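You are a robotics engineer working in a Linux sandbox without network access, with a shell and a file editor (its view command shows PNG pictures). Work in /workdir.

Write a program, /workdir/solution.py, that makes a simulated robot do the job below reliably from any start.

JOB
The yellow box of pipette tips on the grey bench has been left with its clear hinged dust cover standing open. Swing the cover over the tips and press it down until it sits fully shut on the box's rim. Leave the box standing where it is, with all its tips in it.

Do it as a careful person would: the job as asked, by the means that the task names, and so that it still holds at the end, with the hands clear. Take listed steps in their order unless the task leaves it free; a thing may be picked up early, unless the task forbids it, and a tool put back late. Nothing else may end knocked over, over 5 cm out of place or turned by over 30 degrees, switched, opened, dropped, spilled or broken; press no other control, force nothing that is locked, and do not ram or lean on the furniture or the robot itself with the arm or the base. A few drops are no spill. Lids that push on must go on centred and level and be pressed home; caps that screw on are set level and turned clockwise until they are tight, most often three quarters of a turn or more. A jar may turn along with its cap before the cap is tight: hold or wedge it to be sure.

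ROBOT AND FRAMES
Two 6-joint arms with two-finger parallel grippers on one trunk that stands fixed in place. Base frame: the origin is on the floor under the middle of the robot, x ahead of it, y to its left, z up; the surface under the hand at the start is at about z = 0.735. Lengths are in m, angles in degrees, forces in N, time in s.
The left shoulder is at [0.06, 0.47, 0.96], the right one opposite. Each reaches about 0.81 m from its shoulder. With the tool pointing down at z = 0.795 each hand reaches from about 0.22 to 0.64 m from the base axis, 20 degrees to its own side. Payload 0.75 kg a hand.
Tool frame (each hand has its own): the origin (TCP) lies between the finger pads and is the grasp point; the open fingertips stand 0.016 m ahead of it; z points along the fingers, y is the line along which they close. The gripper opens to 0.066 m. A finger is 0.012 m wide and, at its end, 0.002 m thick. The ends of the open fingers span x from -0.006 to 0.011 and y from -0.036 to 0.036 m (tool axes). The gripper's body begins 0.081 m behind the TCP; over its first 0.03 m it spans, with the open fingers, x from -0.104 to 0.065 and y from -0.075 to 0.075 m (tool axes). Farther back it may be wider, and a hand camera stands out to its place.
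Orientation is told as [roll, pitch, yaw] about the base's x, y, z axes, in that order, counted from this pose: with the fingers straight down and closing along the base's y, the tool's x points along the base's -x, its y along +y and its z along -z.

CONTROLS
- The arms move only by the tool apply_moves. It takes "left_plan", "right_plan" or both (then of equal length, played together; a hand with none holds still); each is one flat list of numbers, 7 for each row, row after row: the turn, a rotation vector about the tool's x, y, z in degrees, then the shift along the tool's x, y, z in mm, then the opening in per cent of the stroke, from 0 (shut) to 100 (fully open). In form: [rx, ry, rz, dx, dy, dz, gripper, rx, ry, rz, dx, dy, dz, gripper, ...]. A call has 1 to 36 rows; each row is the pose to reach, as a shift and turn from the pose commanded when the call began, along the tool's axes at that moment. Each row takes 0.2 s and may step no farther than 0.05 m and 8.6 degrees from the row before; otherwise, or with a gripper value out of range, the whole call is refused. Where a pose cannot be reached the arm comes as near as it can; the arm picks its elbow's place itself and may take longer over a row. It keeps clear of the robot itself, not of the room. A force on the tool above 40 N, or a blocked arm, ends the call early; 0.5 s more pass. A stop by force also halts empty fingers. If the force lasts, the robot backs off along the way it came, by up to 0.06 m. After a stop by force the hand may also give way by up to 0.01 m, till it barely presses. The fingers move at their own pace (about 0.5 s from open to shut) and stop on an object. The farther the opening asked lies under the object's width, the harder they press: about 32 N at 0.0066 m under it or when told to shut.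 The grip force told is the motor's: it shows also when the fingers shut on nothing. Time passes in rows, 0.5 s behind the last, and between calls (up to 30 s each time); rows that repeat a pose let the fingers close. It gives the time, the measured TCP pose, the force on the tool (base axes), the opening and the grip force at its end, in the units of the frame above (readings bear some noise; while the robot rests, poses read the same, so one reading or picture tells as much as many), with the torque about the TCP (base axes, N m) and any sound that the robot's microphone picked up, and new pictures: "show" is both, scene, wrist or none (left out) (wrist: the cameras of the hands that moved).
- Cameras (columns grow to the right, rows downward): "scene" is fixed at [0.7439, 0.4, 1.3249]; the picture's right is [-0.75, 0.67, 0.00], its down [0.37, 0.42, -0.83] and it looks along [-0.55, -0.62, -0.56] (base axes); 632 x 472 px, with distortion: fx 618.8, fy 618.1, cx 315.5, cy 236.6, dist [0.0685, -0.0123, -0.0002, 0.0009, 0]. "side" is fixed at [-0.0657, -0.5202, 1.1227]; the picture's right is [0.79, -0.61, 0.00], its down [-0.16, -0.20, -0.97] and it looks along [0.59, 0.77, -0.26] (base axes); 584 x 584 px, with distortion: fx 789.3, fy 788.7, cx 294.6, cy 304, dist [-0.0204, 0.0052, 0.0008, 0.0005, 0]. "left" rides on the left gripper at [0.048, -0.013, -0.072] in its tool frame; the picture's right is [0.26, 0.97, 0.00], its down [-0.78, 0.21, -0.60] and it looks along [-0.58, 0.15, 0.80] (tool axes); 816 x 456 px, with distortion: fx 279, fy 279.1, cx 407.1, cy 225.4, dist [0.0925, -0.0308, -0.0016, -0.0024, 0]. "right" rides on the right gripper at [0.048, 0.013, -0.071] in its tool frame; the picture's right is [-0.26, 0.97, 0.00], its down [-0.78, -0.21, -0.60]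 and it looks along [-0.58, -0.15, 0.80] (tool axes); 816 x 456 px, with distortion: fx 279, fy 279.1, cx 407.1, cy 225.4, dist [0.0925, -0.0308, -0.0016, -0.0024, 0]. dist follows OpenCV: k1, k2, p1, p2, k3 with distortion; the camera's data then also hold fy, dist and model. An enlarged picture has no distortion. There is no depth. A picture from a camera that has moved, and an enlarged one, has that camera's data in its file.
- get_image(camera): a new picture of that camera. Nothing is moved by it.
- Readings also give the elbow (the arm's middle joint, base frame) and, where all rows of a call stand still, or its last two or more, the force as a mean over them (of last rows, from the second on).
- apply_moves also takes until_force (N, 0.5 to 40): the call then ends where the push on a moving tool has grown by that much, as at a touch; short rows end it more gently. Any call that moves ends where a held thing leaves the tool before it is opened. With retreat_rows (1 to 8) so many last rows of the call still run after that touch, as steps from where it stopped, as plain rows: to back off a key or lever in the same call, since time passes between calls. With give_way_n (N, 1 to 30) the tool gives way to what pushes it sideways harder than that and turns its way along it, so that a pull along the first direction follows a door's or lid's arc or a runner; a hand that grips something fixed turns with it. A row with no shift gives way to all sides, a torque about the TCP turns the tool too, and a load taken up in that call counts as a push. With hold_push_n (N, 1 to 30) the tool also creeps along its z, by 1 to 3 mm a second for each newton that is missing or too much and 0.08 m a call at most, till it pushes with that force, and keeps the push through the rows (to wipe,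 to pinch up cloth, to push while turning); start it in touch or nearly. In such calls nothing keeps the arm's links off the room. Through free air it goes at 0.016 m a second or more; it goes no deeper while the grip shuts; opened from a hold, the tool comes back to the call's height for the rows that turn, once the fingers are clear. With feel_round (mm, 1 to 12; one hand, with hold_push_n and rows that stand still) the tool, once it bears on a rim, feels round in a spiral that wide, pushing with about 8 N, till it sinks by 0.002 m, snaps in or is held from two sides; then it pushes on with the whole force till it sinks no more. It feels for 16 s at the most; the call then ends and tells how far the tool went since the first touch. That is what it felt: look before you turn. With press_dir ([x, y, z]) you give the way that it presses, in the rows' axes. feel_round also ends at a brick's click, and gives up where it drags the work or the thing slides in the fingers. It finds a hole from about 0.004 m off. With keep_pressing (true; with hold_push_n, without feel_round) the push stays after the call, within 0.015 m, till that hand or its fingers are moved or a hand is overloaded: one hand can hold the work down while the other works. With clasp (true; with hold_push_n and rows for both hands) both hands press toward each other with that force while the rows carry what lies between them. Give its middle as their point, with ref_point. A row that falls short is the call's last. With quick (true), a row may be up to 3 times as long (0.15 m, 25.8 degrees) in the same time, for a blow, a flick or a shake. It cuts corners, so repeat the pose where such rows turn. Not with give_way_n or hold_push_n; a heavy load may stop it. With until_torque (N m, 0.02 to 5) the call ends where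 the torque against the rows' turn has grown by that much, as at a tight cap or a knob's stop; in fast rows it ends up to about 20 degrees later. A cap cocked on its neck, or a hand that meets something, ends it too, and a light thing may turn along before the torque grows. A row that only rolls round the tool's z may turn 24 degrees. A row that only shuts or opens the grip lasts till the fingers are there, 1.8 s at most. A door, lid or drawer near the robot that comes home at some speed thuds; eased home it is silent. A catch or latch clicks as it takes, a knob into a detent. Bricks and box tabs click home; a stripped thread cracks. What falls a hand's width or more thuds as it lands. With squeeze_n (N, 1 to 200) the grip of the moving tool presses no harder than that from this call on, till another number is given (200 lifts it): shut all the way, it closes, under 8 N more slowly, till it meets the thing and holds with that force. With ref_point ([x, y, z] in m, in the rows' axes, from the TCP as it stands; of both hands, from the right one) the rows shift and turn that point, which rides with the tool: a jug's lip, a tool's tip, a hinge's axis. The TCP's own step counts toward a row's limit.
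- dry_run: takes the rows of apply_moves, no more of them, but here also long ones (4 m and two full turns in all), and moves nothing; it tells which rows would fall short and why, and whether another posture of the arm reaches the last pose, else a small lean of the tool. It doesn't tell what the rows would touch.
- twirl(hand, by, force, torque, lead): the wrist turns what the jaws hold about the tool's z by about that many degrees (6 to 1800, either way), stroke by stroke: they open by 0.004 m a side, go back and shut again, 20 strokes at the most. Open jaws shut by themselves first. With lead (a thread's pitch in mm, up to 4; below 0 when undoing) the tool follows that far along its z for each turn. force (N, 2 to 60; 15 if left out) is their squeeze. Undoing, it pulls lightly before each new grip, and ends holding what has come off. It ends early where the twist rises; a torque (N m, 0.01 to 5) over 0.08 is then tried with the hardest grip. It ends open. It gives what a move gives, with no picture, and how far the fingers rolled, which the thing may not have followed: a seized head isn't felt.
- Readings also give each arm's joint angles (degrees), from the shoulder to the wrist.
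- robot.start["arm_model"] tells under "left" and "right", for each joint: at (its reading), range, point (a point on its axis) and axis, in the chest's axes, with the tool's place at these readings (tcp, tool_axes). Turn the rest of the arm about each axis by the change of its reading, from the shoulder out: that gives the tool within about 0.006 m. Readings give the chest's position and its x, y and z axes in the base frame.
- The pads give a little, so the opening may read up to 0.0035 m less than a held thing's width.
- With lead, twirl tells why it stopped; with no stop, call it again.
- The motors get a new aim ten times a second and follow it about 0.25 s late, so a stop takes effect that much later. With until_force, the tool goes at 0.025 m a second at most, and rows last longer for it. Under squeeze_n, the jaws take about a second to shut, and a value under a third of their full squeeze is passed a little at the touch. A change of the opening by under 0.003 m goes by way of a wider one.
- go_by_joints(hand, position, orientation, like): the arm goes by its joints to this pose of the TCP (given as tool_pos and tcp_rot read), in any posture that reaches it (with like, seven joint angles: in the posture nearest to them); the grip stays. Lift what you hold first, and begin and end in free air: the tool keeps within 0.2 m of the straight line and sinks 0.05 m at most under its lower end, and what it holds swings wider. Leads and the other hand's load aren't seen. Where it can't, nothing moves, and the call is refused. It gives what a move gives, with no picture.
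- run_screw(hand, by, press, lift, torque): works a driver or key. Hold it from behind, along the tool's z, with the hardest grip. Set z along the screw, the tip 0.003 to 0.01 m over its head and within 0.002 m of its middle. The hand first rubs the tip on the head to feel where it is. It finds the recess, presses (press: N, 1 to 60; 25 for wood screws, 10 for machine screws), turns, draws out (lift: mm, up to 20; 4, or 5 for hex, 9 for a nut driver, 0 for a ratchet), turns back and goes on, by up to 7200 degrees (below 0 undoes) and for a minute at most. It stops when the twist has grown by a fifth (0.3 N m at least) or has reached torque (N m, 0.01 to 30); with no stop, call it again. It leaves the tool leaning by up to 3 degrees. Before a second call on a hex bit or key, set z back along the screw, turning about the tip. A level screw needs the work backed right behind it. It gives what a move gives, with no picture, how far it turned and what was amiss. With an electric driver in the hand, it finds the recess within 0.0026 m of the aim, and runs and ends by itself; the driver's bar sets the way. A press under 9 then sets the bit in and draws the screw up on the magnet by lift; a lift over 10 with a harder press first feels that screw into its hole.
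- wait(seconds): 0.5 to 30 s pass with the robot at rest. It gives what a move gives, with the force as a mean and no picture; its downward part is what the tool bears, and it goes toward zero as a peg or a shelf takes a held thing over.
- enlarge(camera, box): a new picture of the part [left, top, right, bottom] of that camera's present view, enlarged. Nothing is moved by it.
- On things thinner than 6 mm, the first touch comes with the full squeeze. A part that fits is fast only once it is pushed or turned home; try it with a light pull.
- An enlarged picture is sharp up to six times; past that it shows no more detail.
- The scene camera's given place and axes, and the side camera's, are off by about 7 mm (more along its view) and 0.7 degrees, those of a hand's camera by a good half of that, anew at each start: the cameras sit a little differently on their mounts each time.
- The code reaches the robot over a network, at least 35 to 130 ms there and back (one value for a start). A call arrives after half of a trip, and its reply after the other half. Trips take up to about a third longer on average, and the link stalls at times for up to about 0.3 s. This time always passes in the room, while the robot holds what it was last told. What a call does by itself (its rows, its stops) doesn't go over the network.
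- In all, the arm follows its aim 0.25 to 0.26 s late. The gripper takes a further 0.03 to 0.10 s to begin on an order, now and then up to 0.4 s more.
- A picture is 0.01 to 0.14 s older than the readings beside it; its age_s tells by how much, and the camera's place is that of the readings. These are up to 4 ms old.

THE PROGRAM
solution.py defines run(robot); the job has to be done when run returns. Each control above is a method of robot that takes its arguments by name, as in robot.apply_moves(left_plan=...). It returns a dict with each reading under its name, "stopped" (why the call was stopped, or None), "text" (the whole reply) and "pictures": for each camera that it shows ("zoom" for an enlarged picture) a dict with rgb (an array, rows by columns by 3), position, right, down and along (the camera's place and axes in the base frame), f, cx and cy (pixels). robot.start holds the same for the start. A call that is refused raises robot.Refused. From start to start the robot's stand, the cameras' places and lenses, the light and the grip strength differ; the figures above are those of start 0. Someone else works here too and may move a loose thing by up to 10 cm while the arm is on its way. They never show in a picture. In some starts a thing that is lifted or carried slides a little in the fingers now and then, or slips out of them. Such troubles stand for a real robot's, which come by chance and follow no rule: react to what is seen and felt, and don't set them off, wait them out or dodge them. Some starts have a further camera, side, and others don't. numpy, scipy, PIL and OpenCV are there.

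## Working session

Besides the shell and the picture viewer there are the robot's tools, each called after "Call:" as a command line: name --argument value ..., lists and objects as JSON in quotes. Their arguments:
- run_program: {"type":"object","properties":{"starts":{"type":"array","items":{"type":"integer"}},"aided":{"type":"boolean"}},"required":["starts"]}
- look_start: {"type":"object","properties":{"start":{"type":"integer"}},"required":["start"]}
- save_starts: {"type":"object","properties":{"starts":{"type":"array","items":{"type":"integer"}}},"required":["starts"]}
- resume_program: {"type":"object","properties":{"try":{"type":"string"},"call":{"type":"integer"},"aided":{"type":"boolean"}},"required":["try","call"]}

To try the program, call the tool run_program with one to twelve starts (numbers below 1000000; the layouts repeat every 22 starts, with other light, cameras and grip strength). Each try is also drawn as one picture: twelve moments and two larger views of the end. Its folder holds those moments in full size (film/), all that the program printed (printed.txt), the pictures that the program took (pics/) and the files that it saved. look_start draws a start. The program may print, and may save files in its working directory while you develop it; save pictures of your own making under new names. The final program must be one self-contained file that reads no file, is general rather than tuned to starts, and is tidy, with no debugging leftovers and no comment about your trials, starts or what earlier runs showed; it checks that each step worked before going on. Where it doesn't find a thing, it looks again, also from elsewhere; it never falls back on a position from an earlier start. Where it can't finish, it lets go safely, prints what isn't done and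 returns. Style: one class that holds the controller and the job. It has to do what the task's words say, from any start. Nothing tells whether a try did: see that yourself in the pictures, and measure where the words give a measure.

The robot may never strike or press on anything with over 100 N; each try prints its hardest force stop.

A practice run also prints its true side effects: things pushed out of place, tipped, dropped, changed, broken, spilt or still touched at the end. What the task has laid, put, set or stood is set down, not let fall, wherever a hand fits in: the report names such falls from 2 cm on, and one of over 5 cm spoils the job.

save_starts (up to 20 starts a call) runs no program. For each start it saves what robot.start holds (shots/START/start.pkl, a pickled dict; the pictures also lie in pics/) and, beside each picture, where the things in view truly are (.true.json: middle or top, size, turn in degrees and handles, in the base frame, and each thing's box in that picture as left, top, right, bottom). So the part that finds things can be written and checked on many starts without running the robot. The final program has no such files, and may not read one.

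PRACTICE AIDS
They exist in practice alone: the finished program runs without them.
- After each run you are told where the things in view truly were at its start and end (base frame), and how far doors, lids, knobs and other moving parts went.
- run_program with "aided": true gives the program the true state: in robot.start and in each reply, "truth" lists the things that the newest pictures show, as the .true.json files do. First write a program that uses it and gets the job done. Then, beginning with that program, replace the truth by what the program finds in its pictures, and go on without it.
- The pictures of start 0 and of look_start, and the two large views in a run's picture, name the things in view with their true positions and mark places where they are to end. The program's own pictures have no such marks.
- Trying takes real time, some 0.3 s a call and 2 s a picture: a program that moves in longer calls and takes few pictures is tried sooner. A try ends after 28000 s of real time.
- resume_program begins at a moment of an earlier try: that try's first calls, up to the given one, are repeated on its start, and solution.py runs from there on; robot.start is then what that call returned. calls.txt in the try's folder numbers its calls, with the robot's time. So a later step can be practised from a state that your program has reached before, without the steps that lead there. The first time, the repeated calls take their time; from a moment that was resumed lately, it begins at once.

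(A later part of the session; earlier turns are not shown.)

Call:
run_program --starts '[1357,4821,9004,23456,51719,88882,140003,271828,314159,577215,730041,999331]'

```text
start 1357: the program ran to its end; ended at 58 s after 42 calls; force stops 0; side effects: none; picture: runs/019_start1357/film.png
truly, at the start (base frame, m): yellow tip box lid middle [0.507, 0.002, 0.819], turned to 110.5 degrees (shut 0.0, open 125.0); medium pipette tip middle [0.431, 0.008, 0.767], turned -135.0 degrees; medium pipette tip middle [0.437, 0.002, 0.767], turned -135.0 degrees; medium pipette tip middle [0.424, 0.015, 0.767], turned -135.0 degrees; medium pipette tip middle [0.443, -0.004, 0.767], turned -135.0 degrees; medium pipette tip middle [0.418, 0.021, 0.767], turned -135.0 degrees; medium pipette tip middle [0.412, 0.028, 0.767], turned -135.0 degrees; medium pipette tip middle [0.405, 0.034, 0.767], turned -135.0 degrees; medium pipette tip middle [0.399, 0.04, 0.767], turned -135.0 degrees; pipette tip box middle [0.456, 0.053, 0.758], turned -135.0 degrees; plate lid middle [0.682, 0.103, 0.752], turned -139.0 degrees; cracked plate middle [0.682, 0.103, 0.745], turned -139.0 degrees
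truly, at the end (base frame, m): yellow tip box lid middle [0.456, 0.053, 0.795], turned to -0.0 degrees (shut 0.0, open 125.0); medium pipette tip middle [0.405, 0.033, 0.767], turned -135.0 degrees; medium pipette tip middle [0.399, 0.039, 0.767], turned -135.0 degrees; medium pipette tip middle [0.412, 0.027, 0.767], turned -135.0 degrees; medium pipette tip middle [0.418, 0.02, 0.767], turned -135.0 degrees; medium pipette tip middle [0.424, 0.014, 0.767], turned -135.0 degrees; medium pipette tip middle [0.431, 0.008, 0.767], turned -135.0 degrees; medium pipette tip middle [0.437, 0.001, 0.767], turned -135.0 degrees; medium pipette tip middle [0.444, -0.005, 0.767], turned -135.0 degrees; pipette tip box middle [0.456, 0.052, 0.758], turned -135.0 degrees; plate lid middle [0.682, 0.103, 0.752], turned -139.0 degrees; cracked plate middle [0.682, 0.103, 0.745], turned -139.0 degrees; plate lid middle [0.799, 0.233, 0.752], turned -130.0 degrees; six-well plate middle [0.799, 0.233, 0.745], turned -130.0 degrees
truly, parts that move: yellow tip box lid turns from 0 (shut) to 125 (open) degrees: 110.5 at the start, -0 to 110.5 on the way, -0 at the end
The cover is pressed shut.

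start 4821: the program ran to its end; ended at 56 s after 42 calls; force stops 0; side effects: none; picture: runs/019_start4821/film.png
truly, at the start (base frame, m): yellow tip box lid middle [0.507, -0.069, 0.819], turned to 110.5 degrees (shut 0.0, open 125.0); medium pipette tip middle [0.443, -0.075, 0.767], turned -135.0 degrees; medium pipette tip middle [0.437, -0.069, 0.767], turned -135.0 degrees; medium pipette tip middle [0.431, -0.062, 0.767], turned -135.0 degrees; medium pipette tip middle [0.424, -0.056, 0.767], turned -135.0 degrees; medium pipette tip middle [0.418, -0.049, 0.767], turned -135.0 degrees; medium pipette tip middle [0.412, -0.043, 0.767], turned -135.0 degrees; medium pipette tip middle [0.405, -0.037, 0.767], turned -135.0 degrees; medium pipette tip middle [0.399, -0.03, 0.767], turned -135.0 degrees; pipette tip box middle [0.456, -0.018, 0.758], turned -135.0 degrees; plate lid middle [0.682, 0.032, 0.752], turned -139.0 degrees; cracked plate middle [0.682, 0.032, 0.745], turned -139.0 degrees
truly, at the end (base frame, m): yellow tip box lid middle [0.455, -0.017, 0.795], turned to -0.0 degrees (shut 0.0, open 125.0); medium pipette tip middle [0.411, -0.043, 0.767], turned -135.0 degrees; medium pipette tip middle [0.418, -0.05, 0.767], turned -135.0 degrees; medium pipette tip middle [0.405, -0.037, 0.767], turned -135.0 degrees; medium pipette tip middle [0.424, -0.056, 0.767], turned -135.0 degrees; medium pipette tip middle [0.398, -0.031, 0.767], turned -135.0 degrees; medium pipette tip middle [0.43, -0.062, 0.767], turned -135.0 degrees; medium pipette tip middle [0.437, -0.069, 0.767], turned -135.0 degrees; medium pipette tip middle [0.443, -0.075, 0.767], turned -135.0 degrees; pipette tip box middle [0.456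, -0.018, 0.758], turned -135.0 degrees; plate lid middle [0.682, 0.032, 0.752], turned -139.0 degrees; cracked plate middle [0.682, 0.032, 0.745], turned -139.0 degrees; plate lid middle [0.799, 0.163, 0.752], turned -130.0 degrees; six-well plate middle [0.799, 0.163, 0.745], turned -130.0 degrees
truly, parts that move: yellow tip box lid turns from 0 (shut) to 125 (open) degrees: 110.5 at the start, -0 to 110.5 on the way, -0 at the end
The cover is pressed shut.

start 9004: the program ran to its end; ended at 61 s after 44 calls; force stops 0; side effects: none; picture: runs/019_start9004/film.png
truly, at the start (base frame, m): yellow tip box lid middle [0.507, -0.069, 0.819], turned to 110.5 degrees (shut 0.0, open 125.0); medium pipette tip middle [0.399, -0.03, 0.767], turned -135.0 degrees; medium pipette tip middle [0.405, -0.037, 0.767], turned -135.0 degrees; medium pipette tip middle [0.412, -0.043, 0.767], turned -135.0 degrees; medium pipette tip middle [0.418, -0.049, 0.767], turned -135.0 degrees; medium pipette tip middle [0.424, -0.056, 0.767], turned -135.0 degrees; medium pipette tip middle [0.431, -0.062, 0.767], turned -135.0 degrees; medium pipette tip middle [0.437, -0.069, 0.767], turned -135.0 degrees; medium pipette tip middle [0.443, -0.075, 0.767], turned -135.0 degrees; pipette tip box middle [0.456, -0.018, 0.758], turned -135.0 degrees
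truly, at the end (base frame, m): yellow tip box lid middle [0.457, -0.016, 0.795], turned to -0.0 degrees (shut 0.0, open 125.0); medium pipette tip middle [0.419, -0.048, 0.767], turned -135.0 degrees; medium pipette tip middle [0.425, -0.055, 0.767], turned -135.0 degrees; medium pipette tip middle [0.412, -0.042, 0.767], turned -135.0 degrees; medium pipette tip middle [0.431, -0.061, 0.767], turned -135.0 degrees; medium pipette tip middle [0.406, -0.036, 0.767], turned -135.0 degrees; medium pipette tip middle [0.438, -0.068, 0.767], turned -135.0 degrees; medium pipette tip middle [0.4, -0.029, 0.767], turned -135.0 degrees; medium pipette tip middle [0.444, -0.074, 0.767], turned -135.0 degrees; pipette tip box middle [0.457, -0.017, 0.758], turned -135.0 degrees; plate lid middle [0.682, 0.032, 0.752], turned -139.0 degrees; cracked plate middle [0.682, 0.032, 0.745], turned -139.0 degrees; plate lid middle [0.799, 0.163, 0.752], turned -130.0 degrees; six-well plate middle [0.799, 0.163, 0.745], turned -130.0 degrees
truly, parts that move: yellow tip box lid turns from 0 (shut) to 125 (open) degrees: 110.5 at the start, -0 to 110.5 on the way, -0 at the end
The cover is pressed shut.

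start 23456: the program ran to its end; ended at 57 s after 41 calls; force stops 0; side effects: none; picture: runs/019_start23456/film.png
truly, at the start (base frame, m): yellow tip box lid middle [0.472, 0.038, 0.819], turned to 110.5 degrees (shut 0.0, open 125.0); medium pipette tip middle [0.395, 0.044, 0.767], turned -135.0 degrees; medium pipette tip middle [0.389, 0.05, 0.767], turned -135.0 degrees; medium pipette tip middle [0.402, 0.038, 0.767], turned -135.0 degrees; medium pipette tip middle [0.383, 0.057, 0.767], turned -135.0 degrees; medium pipette tip middle [0.408, 0.031, 0.767], turned -135.0 degrees; medium pipette tip middle [0.376, 0.063, 0.767], turned -135.0 degrees; medium pipette tip middle [0.37, 0.069, 0.767], turned -135.0 degrees; medium pipette tip middle [0.363, 0.076, 0.767], turned -135.0 degrees; pipette tip box middle [0.421, 0.088, 0.758], turned -135.0 degrees; plate lid middle [0.647, 0.138, 0.752], turned -139.0 degrees; cracked plate middle [0.647, 0.138, 0.745], turned -139.0 degrees
truly, at the end (base frame, m): yellow tip box lid middle [0.42, 0.089, 0.795], turned to -0.0 degrees (shut 0.0, open 125.0); medium pipette tip middle [0.376, 0.063, 0.767], turned -135.0 degrees; medium pipette tip middle [0.382, 0.057, 0.767], turned -135.0 degrees; medium pipette tip middle [0.369, 0.069, 0.767], turned -135.0 degrees; medium pipette tip middle [0.388, 0.05, 0.767], turned -135.0 degrees; medium pipette tip middle [0.363, 0.076, 0.767], turned -135.0 degrees; medium pipette tip middle [0.395, 0.044, 0.767], turned -135.0 degrees; medium pipette tip middle [0.401, 0.038, 0.767], turned -135.0 degrees; medium pipette tip middle [0.407, 0.031, 0.767], turned -135.0 degrees; pipette tip box middle [0.42, 0.088, 0.758], turned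 -135.0 degrees; plate lid middle [0.647, 0.138, 0.752], turned -139.0 degrees; cracked plate middle [0.647, 0.138, 0.745], turned -139.0 degrees; plate lid middle [0.764, 0.269, 0.752], turned -130.0 degrees; six-well plate middle [0.764, 0.269, 0.745], turned -130.0 degrees
truly, parts that move: yellow tip box lid turns from 0 (shut) to 125 (open) degrees: 110.5 at the start, -0 to 110.5 on the way, -0 at the end
The cover is pressed shut.

start 51719: the program ran to its end; ended at 60 s after 43 calls; force stops 0; side effects: none; picture: runs/019_start51719/film.png
truly, at the start (base frame, m): yellow tip box lid middle [0.507, 0.002, 0.819], turned to 110.5 degrees (shut 0.0, open 125.0); medium pipette tip middle [0.443, -0.004, 0.767], turned -135.0 degrees; medium pipette tip middle [0.437, 0.002, 0.767], turned -135.0 degrees; medium pipette tip middle [0.431, 0.008, 0.767], turned -135.0 degrees; medium pipette tip middle [0.424, 0.015, 0.767], turned -135.0 degrees; medium pipette tip middle [0.418, 0.021, 0.767], turned -135.0 degrees; medium pipette tip middle [0.412, 0.028, 0.767], turned -135.0 degrees; medium pipette tip middle [0.405, 0.034, 0.767], turned -135.0 degrees; medium pipette tip middle [0.399, 0.04, 0.767], turned -135.0 degrees; pipette tip box middle [0.456, 0.053, 0.758], turned -135.0 degrees
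truly, at the end (base frame, m): yellow tip box lid middle [0.454, 0.053, 0.795], turned to -0.0 degrees (shut 0.0, open 125.0); medium pipette tip middle [0.423, 0.015, 0.767], turned -135.0 degrees; medium pipette tip middle [0.417, 0.021, 0.767], turned -135.0 degrees; medium pipette tip middle [0.429, 0.008, 0.767], turned -135.0 degrees; medium pipette tip middle [0.41, 0.027, 0.767], turned -135.0 degrees; medium pipette tip middle [0.436, 0.002, 0.767], turned -135.0 degrees; medium pipette tip middle [0.404, 0.034, 0.767], turned -135.0 degrees; medium pipette tip middle [0.442, -0.004, 0.767], turned -135.0 degrees; medium pipette tip middle [0.398, 0.04, 0.767], turned -135.0 degrees; pipette tip box middle [0.455, 0.053, 0.758], turned -135.0 degrees; plate lid middle [0.682, 0.103, 0.752], turned -139.0 degrees; cracked plate middle [0.682, 0.103, 0.745], turned -139.0 degrees; plate lid middle [0.799, 0.233, 0.752], turned -130.0 degrees; six-well plate middle [0.799, 0.233, 0.745], turned -130.0 degrees
truly, parts that move: yellow tip box lid turns from 0 (shut) to 125 (open) degrees: 110.5 at the start, -0 to 110.5 on the way, -0 at the end
The cover is pressed shut.

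start 88882: the program ran to its end; ended at 56 s after 41 calls; force stops 0; side effects: none; picture: runs/019_start88882/film.png
truly, at the start (base frame, m): yellow tip box lid middle [0.507, 0.002, 0.819], turned to 110.5 degrees (shut 0.0, open 125.0); medium pipette tip middle [0.399, 0.04, 0.767], turned -135.0 degrees; medium pipette tip middle [0.405, 0.034, 0.767], turned -135.0 degrees; medium pipette tip middle [0.412, 0.028, 0.767], turned -135.0 degrees; medium pipette tip middle [0.418, 0.021, 0.767], turned -135.0 degrees; medium pipette tip middle [0.424, 0.015, 0.767], turned -135.0 degrees; medium pipette tip middle [0.431, 0.008, 0.767], turned -135.0 degrees; medium pipette tip middle [0.437, 0.002, 0.767], turned -135.0 degrees; medium pipette tip middle [0.443, -0.004, 0.767], turned -135.0 degrees; pipette tip box middle [0.456, 0.053, 0.758], turned -135.0 degrees
truly, at the end (base frame, m): yellow tip box lid middle [0.455, 0.055, 0.795], turned to -0.0 degrees (shut 0.0, open 125.0); medium pipette tip middle [0.418, 0.022, 0.767], turned -135.0 degrees; medium pipette tip middle [0.424, 0.016, 0.767], turned -135.0 degrees; medium pipette tip middle [0.411, 0.029, 0.767], turned -135.0 degrees; medium pipette tip middle [0.43, 0.01, 0.767], turned -135.0 degrees; medium pipette tip middle [0.405, 0.035, 0.767], turned -135.0 degrees; medium pipette tip middle [0.437, 0.003, 0.767], turned -135.0 degrees; medium pipette tip middle [0.398, 0.041, 0.767], turned -135.0 degrees; medium pipette tip middle [0.443, -0.003, 0.767], turned -135.0 degrees; pipette tip box middle [0.456, 0.054, 0.758], turned -135.0 degrees; plate lid middle [0.682, 0.103, 0.752], turned -139.0 degrees; cracked plate middle [0.682, 0.103, 0.745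], turned -139.0 degrees; plate lid middle [0.799, 0.233, 0.752], turned -130.0 degrees; six-well plate middle [0.799, 0.233, 0.745], turned -130.0 degrees
truly, parts that move: yellow tip box lid turns from 0 (shut) to 125 (open) degrees: 110.5 at the start, -0 to 110.5 on the way, -0 at the end
The cover is pressed shut.

start 140003: the program ran to its end; ended at 56 s after 45 calls; force stops 0; side effects: none; picture: runs/019_start140003/film.png
truly, at the start (base frame, m): yellow tip box lid middle [0.507, 0.002, 0.819], turned to 110.5 degrees (shut 0.0, open 125.0); medium pipette tip middle [0.443, -0.004, 0.767], turned -135.0 degrees; medium pipette tip middle [0.437, 0.002, 0.767], turned -135.0 degrees; medium pipette tip middle [0.431, 0.009, 0.767], turned -135.0 degrees; medium pipette tip middle [0.424, 0.015, 0.767], turned -135.0 degrees; medium pipette tip middle [0.418, 0.021, 0.767], turned -135.0 degrees; medium pipette tip middle [0.412, 0.028, 0.767], turned -135.0 degrees; medium pipette tip middle [0.405, 0.034, 0.767], turned -135.0 degrees; medium pipette tip middle [0.399, 0.04, 0.767], turned -135.0 degrees; pipette tip box middle [0.456, 0.053, 0.758], turned -135.0 degrees
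truly, at the end (base frame, m): yellow tip box lid middle [0.456, 0.055, 0.795], turned to -0.0 degrees (shut 0.0, open 125.0); medium pipette tip middle [0.412, 0.03, 0.767], turned -135.0 degrees; medium pipette tip middle [0.405, 0.036, 0.767], turned -135.0 degrees; medium pipette tip middle [0.418, 0.023, 0.767], turned -135.0 degrees; medium pipette tip middle [0.399, 0.042, 0.767], turned -135.0 degrees; medium pipette tip middle [0.425, 0.017, 0.767], turned -135.0 degrees; medium pipette tip middle [0.431, 0.01, 0.767], turned -135.0 degrees; medium pipette tip middle [0.437, 0.004, 0.767], turned -135.0 degrees; medium pipette tip middle [0.444, -0.002, 0.767], turned -135.0 degrees; pipette tip box middle [0.456, 0.055, 0.758], turned -135.0 degrees; plate lid middle [0.682, 0.103, 0.752], turned -139.0 degrees; cracked plate middle [0.682, 0.103, 0.745], turned -139.0 degrees; plate lid middle [0.799, 0.234, 0.752], turned -130.0 degrees; six-well plate middle [0.799, 0.234, 0.745], turned -130.0 degrees
truly, parts that move: yellow tip box lid turns from 0 (shut) to 125 (open) degrees: 110.5 at the start, -0 to 110.5 on the way, -0 at the end
The cover is pressed shut.

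start 271828: the program ran to its end; ended at 59 s after 43 calls; force stops 0; side effects: none; picture: runs/019_start271828/film.png
truly, at the start (base frame, m): yellow tip box lid middle [0.507, 0.002, 0.819], turned to 110.5 degrees (shut 0.0, open 125.0); medium pipette tip middle [0.399, 0.04, 0.767], turned -135.0 degrees; medium pipette tip middle [0.405, 0.034, 0.767], turned -135.0 degrees; medium pipette tip middle [0.412, 0.028, 0.767], turned -135.0 degrees; medium pipette tip middle [0.418, 0.021, 0.767], turned -135.0 degrees; medium pipette tip middle [0.424, 0.015, 0.767], turned -135.0 degrees; medium pipette tip middle [0.431, 0.008, 0.767], turned -135.0 degrees; medium pipette tip middle [0.437, 0.002, 0.767], turned -135.0 degrees; medium pipette tip middle [0.443, -0.004, 0.767], turned -135.0 degrees; pipette tip box middle [0.456, 0.053, 0.758], turned -135.0 degrees; plate lid middle [0.682, 0.103, 0.752], turned -139.0 degrees; cracked plate middle [0.682, 0.103, 0.745], turned -139.0 degrees
truly, at the end (base frame, m): yellow tip box lid middle [0.456, 0.055, 0.795], turned to -0.0 degrees (shut 0.0, open 125.0); medium pipette tip middle [0.418, 0.023, 0.767], turned -135.0 degrees; medium pipette tip middle [0.425, 0.017, 0.767], turned -135.0 degrees; medium pipette tip middle [0.412, 0.03, 0.767], turned -135.0 degrees; medium pipette tip middle [0.431, 0.01, 0.767], turned -135.0 degrees; medium pipette tip middle [0.406, 0.036, 0.767], turned -135.0 degrees; medium pipette tip middle [0.438, 0.004, 0.767], turned -135.0 degrees; medium pipette tip middle [0.399, 0.042, 0.767], turned -135.0 degrees; medium pipette tip middle [0.444, -0.002, 0.767], turned -135.0 degrees; pipette tip box middle [0.456, 0.055, 0.758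], turned -135.0 degrees; plate lid middle [0.682, 0.103, 0.752], turned -139.0 degrees; cracked plate middle [0.682, 0.103, 0.745], turned -139.0 degrees; plate lid middle [0.799, 0.233, 0.752], turned -130.0 degrees; six-well plate middle [0.799, 0.233, 0.745], turned -130.0 degrees
truly, parts that move: yellow tip box lid turns from 0 (shut) to 125 (open) degrees: 110.5 at the start, -0 to 110.5 on the way, -0 at the end
The cover is pressed shut.

start 314159: the program ran to its end; ended at 54 s after 41 calls; force stops 0; side effects: none; picture: runs/019_start314159/film.png
truly, at the start (base frame, m): yellow tip box lid middle [0.507, 0.002, 0.819], turned to 110.5 degrees (shut 0.0, open 125.0); medium pipette tip middle [0.443, -0.004, 0.767], turned -135.0 degrees; medium pipette tip middle [0.437, 0.002, 0.767], turned -135.0 degrees; medium pipette tip middle [0.431, 0.008, 0.767], turned -135.0 degrees; medium pipette tip middle [0.424, 0.015, 0.767], turned -135.0 degrees; medium pipette tip middle [0.418, 0.021, 0.767], turned -135.0 degrees; medium pipette tip middle [0.412, 0.028, 0.767], turned -135.0 degrees; medium pipette tip middle [0.405, 0.034, 0.767], turned -135.0 degrees; medium pipette tip middle [0.399, 0.04, 0.767], turned -135.0 degrees; pipette tip box middle [0.456, 0.053, 0.758], turned -135.0 degrees; plate lid middle [0.682, 0.103, 0.752], turned -139.0 degrees; cracked plate middle [0.682, 0.103, 0.745], turned -139.0 degrees
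truly, at the end (base frame, m): yellow tip box lid middle [0.456, 0.055, 0.795], turned to -0.0 degrees (shut 0.0, open 125.0); medium pipette tip middle [0.412, 0.029, 0.767], turned -135.0 degrees; medium pipette tip middle [0.418, 0.023, 0.767], turned -135.0 degrees; medium pipette tip middle [0.406, 0.035, 0.767], turned -135.0 degrees; medium pipette tip middle [0.425, 0.016, 0.767], turned -135.0 degrees; medium pipette tip middle [0.399, 0.042, 0.767], turned -135.0 degrees; medium pipette tip middle [0.431, 0.01, 0.767], turned -135.0 degrees; medium pipette tip middle [0.437, 0.004, 0.767], turned -135.0 degrees; medium pipette tip middle [0.444, -0.003, 0.767], turned -135.0 degrees; pipette tip box middle [0.456, 0.054, 0.758], turned -135.0 degrees; plate lid middle [0.682, 0.103, 0.752], turned -139.0 degrees; cracked plate middle [0.682, 0.103, 0.745], turned -139.0 degrees; plate lid middle [0.799, 0.233, 0.752], turned -130.0 degrees; six-well plate middle [0.799, 0.233, 0.745], turned -130.0 degrees
truly, parts that move: yellow tip box lid turns from 0 (shut) to 125 (open) degrees: 110.5 at the start, -0 to 110.5 on the way, -0 at the end
The cover is pressed shut.

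start 577215: the program ran to its end; ended at 55 s after 42 calls; force stops 0; side effects: none; picture: runs/019_start577215/film.png
truly, at the start (base frame, m): yellow tip box lid middle [0.472, 0.038, 0.819], turned to 110.5 degrees (shut 0.0, open 125.0); medium pipette tip middle [0.408, 0.031, 0.767], turned -135.0 degrees; medium pipette tip middle [0.402, 0.038, 0.767], turned -135.0 degrees; medium pipette tip middle [0.395, 0.044, 0.767], turned -135.0 degrees; medium pipette tip middle [0.389, 0.05, 0.767], turned -135.0 degrees; medium pipette tip middle [0.383, 0.057, 0.767], turned -135.0 degrees; medium pipette tip middle [0.376, 0.063, 0.767], turned -135.0 degrees; medium pipette tip middle [0.37, 0.069, 0.767], turned -135.0 degrees; medium pipette tip middle [0.363, 0.076, 0.767], turned -135.0 degrees; pipette tip box middle [0.421, 0.088, 0.758], turned -135.0 degrees; plate lid middle [0.647, 0.138, 0.752], turned -139.0 degrees; cracked plate middle [0.647, 0.138, 0.745], turned -139.0 degrees
truly, at the end (base frame, m): yellow tip box lid middle [0.419, 0.091, 0.795], turned to -0.0 degrees (shut 0.0, open 125.0); medium pipette tip middle [0.375, 0.066, 0.767], turned -135.0 degrees; medium pipette tip middle [0.381, 0.06, 0.767], turned -135.0 degrees; medium pipette tip middle [0.368, 0.072, 0.767], turned -135.0 degrees; medium pipette tip middle [0.387, 0.053, 0.767], turned -135.0 degrees; medium pipette tip middle [0.362, 0.079, 0.767], turned -135.0 degrees; medium pipette tip middle [0.394, 0.047, 0.767], turned -135.0 degrees; medium pipette tip middle [0.4, 0.04, 0.767], turned -135.0 degrees; medium pipette tip middle [0.406, 0.034, 0.767], turned -135.0 degrees; pipette tip box middle [0.419, 0.091, 0.758],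 turned -135.0 degrees; plate lid middle [0.647, 0.138, 0.752], turned -139.0 degrees; cracked plate middle [0.647, 0.138, 0.745], turned -139.0 degrees; plate lid middle [0.764, 0.269, 0.752], turned -130.0 degrees; six-well plate middle [0.764, 0.269, 0.745], turned -130.0 degrees
truly, parts that move: yellow tip box lid turns from 0 (shut) to 125 (open) degrees: 110.5 at the start, -0 to 110.5 on the way, -0 at the end
The cover is pressed shut.

start 730041: the program ran to its end; ended at 57 s after 41 calls; force stops 0; side effects: none; picture: runs/019_start730041/film.png
truly, at the start (base frame, m): yellow tip box lid middle [0.507, 0.002, 0.819], turned to 110.5 degrees (shut 0.0, open 125.0); medium pipette tip middle [0.443, -0.004, 0.767], turned -135.0 degrees; medium pipette tip middle [0.437, 0.002, 0.767], turned -135.0 degrees; medium pipette tip middle [0.431, 0.009, 0.767], turned -135.0 degrees; medium pipette tip middle [0.424, 0.015, 0.767], turned -135.0 degrees; medium pipette tip middle [0.418, 0.021, 0.767], turned -135.0 degrees; medium pipette tip middle [0.412, 0.028, 0.767], turned -135.0 degrees; medium pipette tip middle [0.405, 0.034, 0.767], turned -135.0 degrees; medium pipette tip middle [0.399, 0.04, 0.767], turned -135.0 degrees; pipette tip box middle [0.456, 0.053, 0.758], turned -135.0 degrees
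truly, at the end (base frame, m): yellow tip box lid middle [0.455, 0.054, 0.795], turned to -0.0 degrees (shut 0.0, open 125.0); medium pipette tip middle [0.404, 0.034, 0.767], turned -135.0 degrees; medium pipette tip middle [0.411, 0.028, 0.767], turned -135.0 degrees; medium pipette tip middle [0.398, 0.04, 0.767], turned -135.0 degrees; medium pipette tip middle [0.417, 0.021, 0.767], turned -135.0 degrees; medium pipette tip middle [0.424, 0.015, 0.767], turned -135.0 degrees; medium pipette tip middle [0.43, 0.009, 0.767], turned -135.0 degrees; medium pipette tip middle [0.436, 0.002, 0.767], turned -135.0 degrees; medium pipette tip middle [0.443, -0.004, 0.767], turned -135.0 degrees; pipette tip box middle [0.455, 0.053, 0.758], turned -135.0 degrees; plate lid middle [0.682, 0.103, 0.752], turned -139.0 degrees; cracked plate middle [0.682, 0.103, 0.745], turned -139.0 degrees; plate lid middle [0.799, 0.234, 0.752], turned -130.0 degrees; six-well plate middle [0.799, 0.234, 0.745], turned -130.0 degrees
truly, parts that move: yellow tip box lid turns from 0 (shut) to 125 (open) degrees: 110.5 at the start, -0 to 110.5 on the way, -0 at the end
The cover is pressed shut.

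start 999331: the program ran to its end; ended at 57 s after 42 calls; force stops 0; side effects: none; picture: runs/019_start999331/film.png
truly, at the start (base frame, m): yellow tip box lid middle [0.507, -0.069, 0.819], turned to 110.5 degrees (shut 0.0, open 125.0); medium pipette tip middle [0.443, -0.075, 0.767], turned -135.0 degrees; medium pipette tip middle [0.437, -0.069, 0.767], turned -135.0 degrees; medium pipette tip middle [0.431, -0.062, 0.767], turned -135.0 degrees; medium pipette tip middle [0.424, -0.056, 0.767], turned -135.0 degrees; medium pipette tip middle [0.418, -0.049, 0.767], turned -135.0 degrees; medium pipette tip middle [0.412, -0.043, 0.767], turned -135.0 degrees; medium pipette tip middle [0.405, -0.037, 0.767], turned -135.0 degrees; medium pipette tip middle [0.399, -0.03, 0.767], turned -135.0 degrees; pipette tip box middle [0.456, -0.018, 0.758], turned -135.0 degrees
truly, at the end (base frame, m): yellow tip box lid middle [0.457, -0.016, 0.795], turned to -0.0 degrees (shut 0.0, open 125.0); medium pipette tip middle [0.406, -0.035, 0.767], turned -135.0 degrees; medium pipette tip middle [0.413, -0.042, 0.767], turned -135.0 degrees; medium pipette tip middle [0.4, -0.029, 0.767], turned -135.0 degrees; medium pipette tip middle [0.419, -0.048, 0.767], turned -135.0 degrees; medium pipette tip middle [0.425, -0.054, 0.767], turned -135.0 degrees; medium pipette tip middle [0.432, -0.061, 0.767], turned -135.0 degrees; medium pipette tip middle [0.438, -0.067, 0.767], turned -135.0 degrees; medium pipette tip middle [0.444, -0.073, 0.767], turned -135.0 degrees; pipette tip box middle [0.457, -0.016, 0.758], turned -135.0 degrees; plate lid middle [0.682, 0.032, 0.752], turned -139.0 degrees; cracked plate middle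 [0.682, 0.032, 0.745], turned -139.0 degrees; plate lid middle [0.799, 0.163, 0.752], turned -130.0 degrees; six-well plate middle [0.799, 0.163, 0.745], turned -130.0 degrees
truly, parts that move: yellow tip box lid turns from 0 (shut) to 125 (open) degrees: 110.5 at the start, -0 to 110.5 on the way, -0 at the end
The cover is pressed shut.
```

View /workdir/runs/019_start999331/film.png

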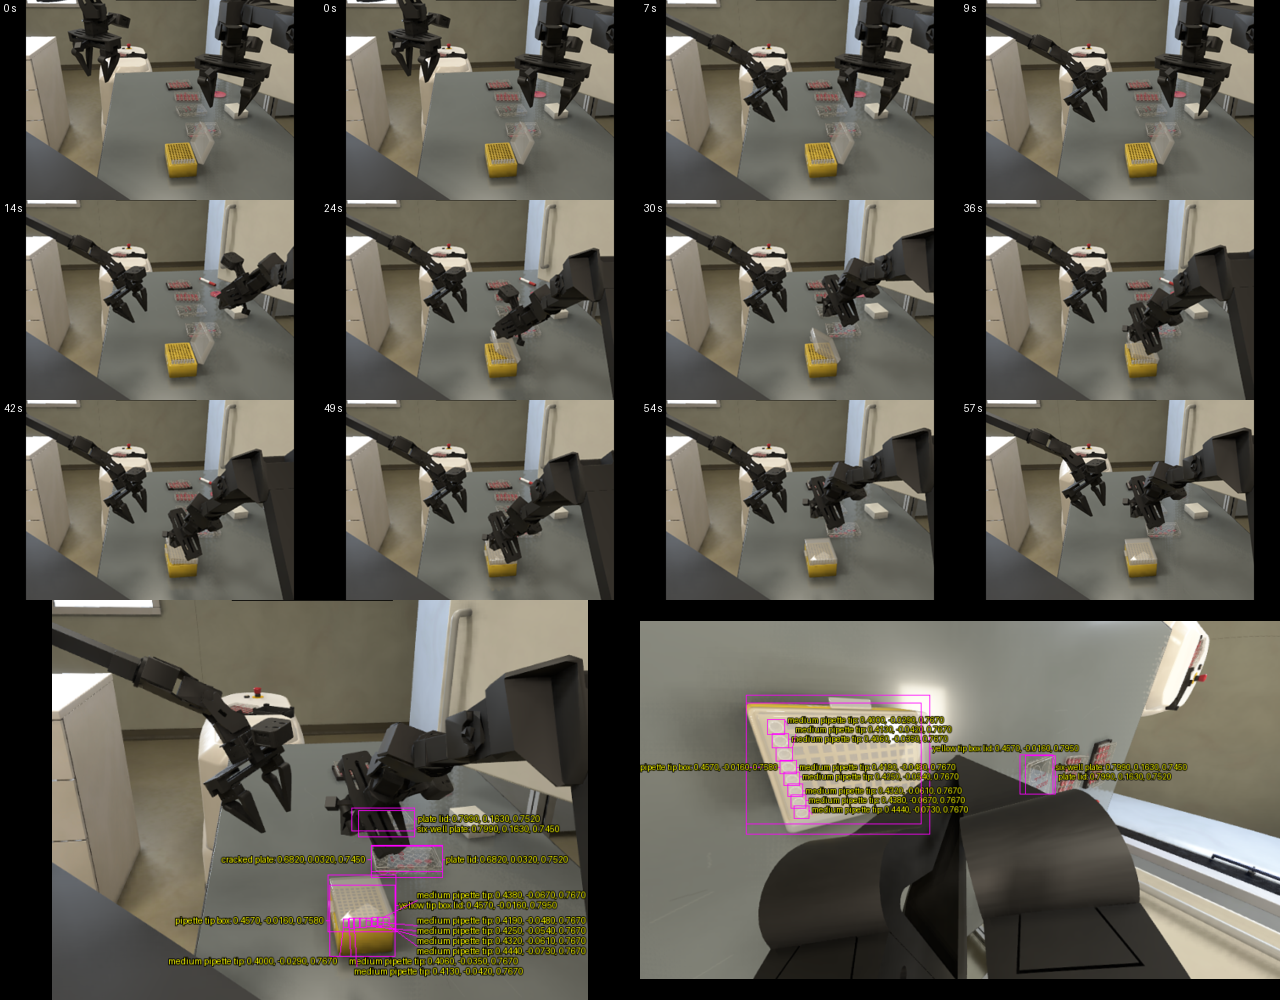

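```bash
cd /workdir && md5sum solution.py main.py runs/018_start200/solution.py runs/019_start999331/solution.py && cat runs/018_*/printed.txt runs/019_*/printed.txt | sort | uniq -c
```

```text
476258fd64b79a01a08815f6cbd9468f  solution.py
476258fd64b79a01a08815f6cbd9468f  main.py
476258fd64b79a01a08815f6cbd9468f  runs/018_start200/solution.py
476258fd64b79a01a08815f6cbd9468f  runs/019_start999331/solution.py
     24 The cover is pressed shut.
```

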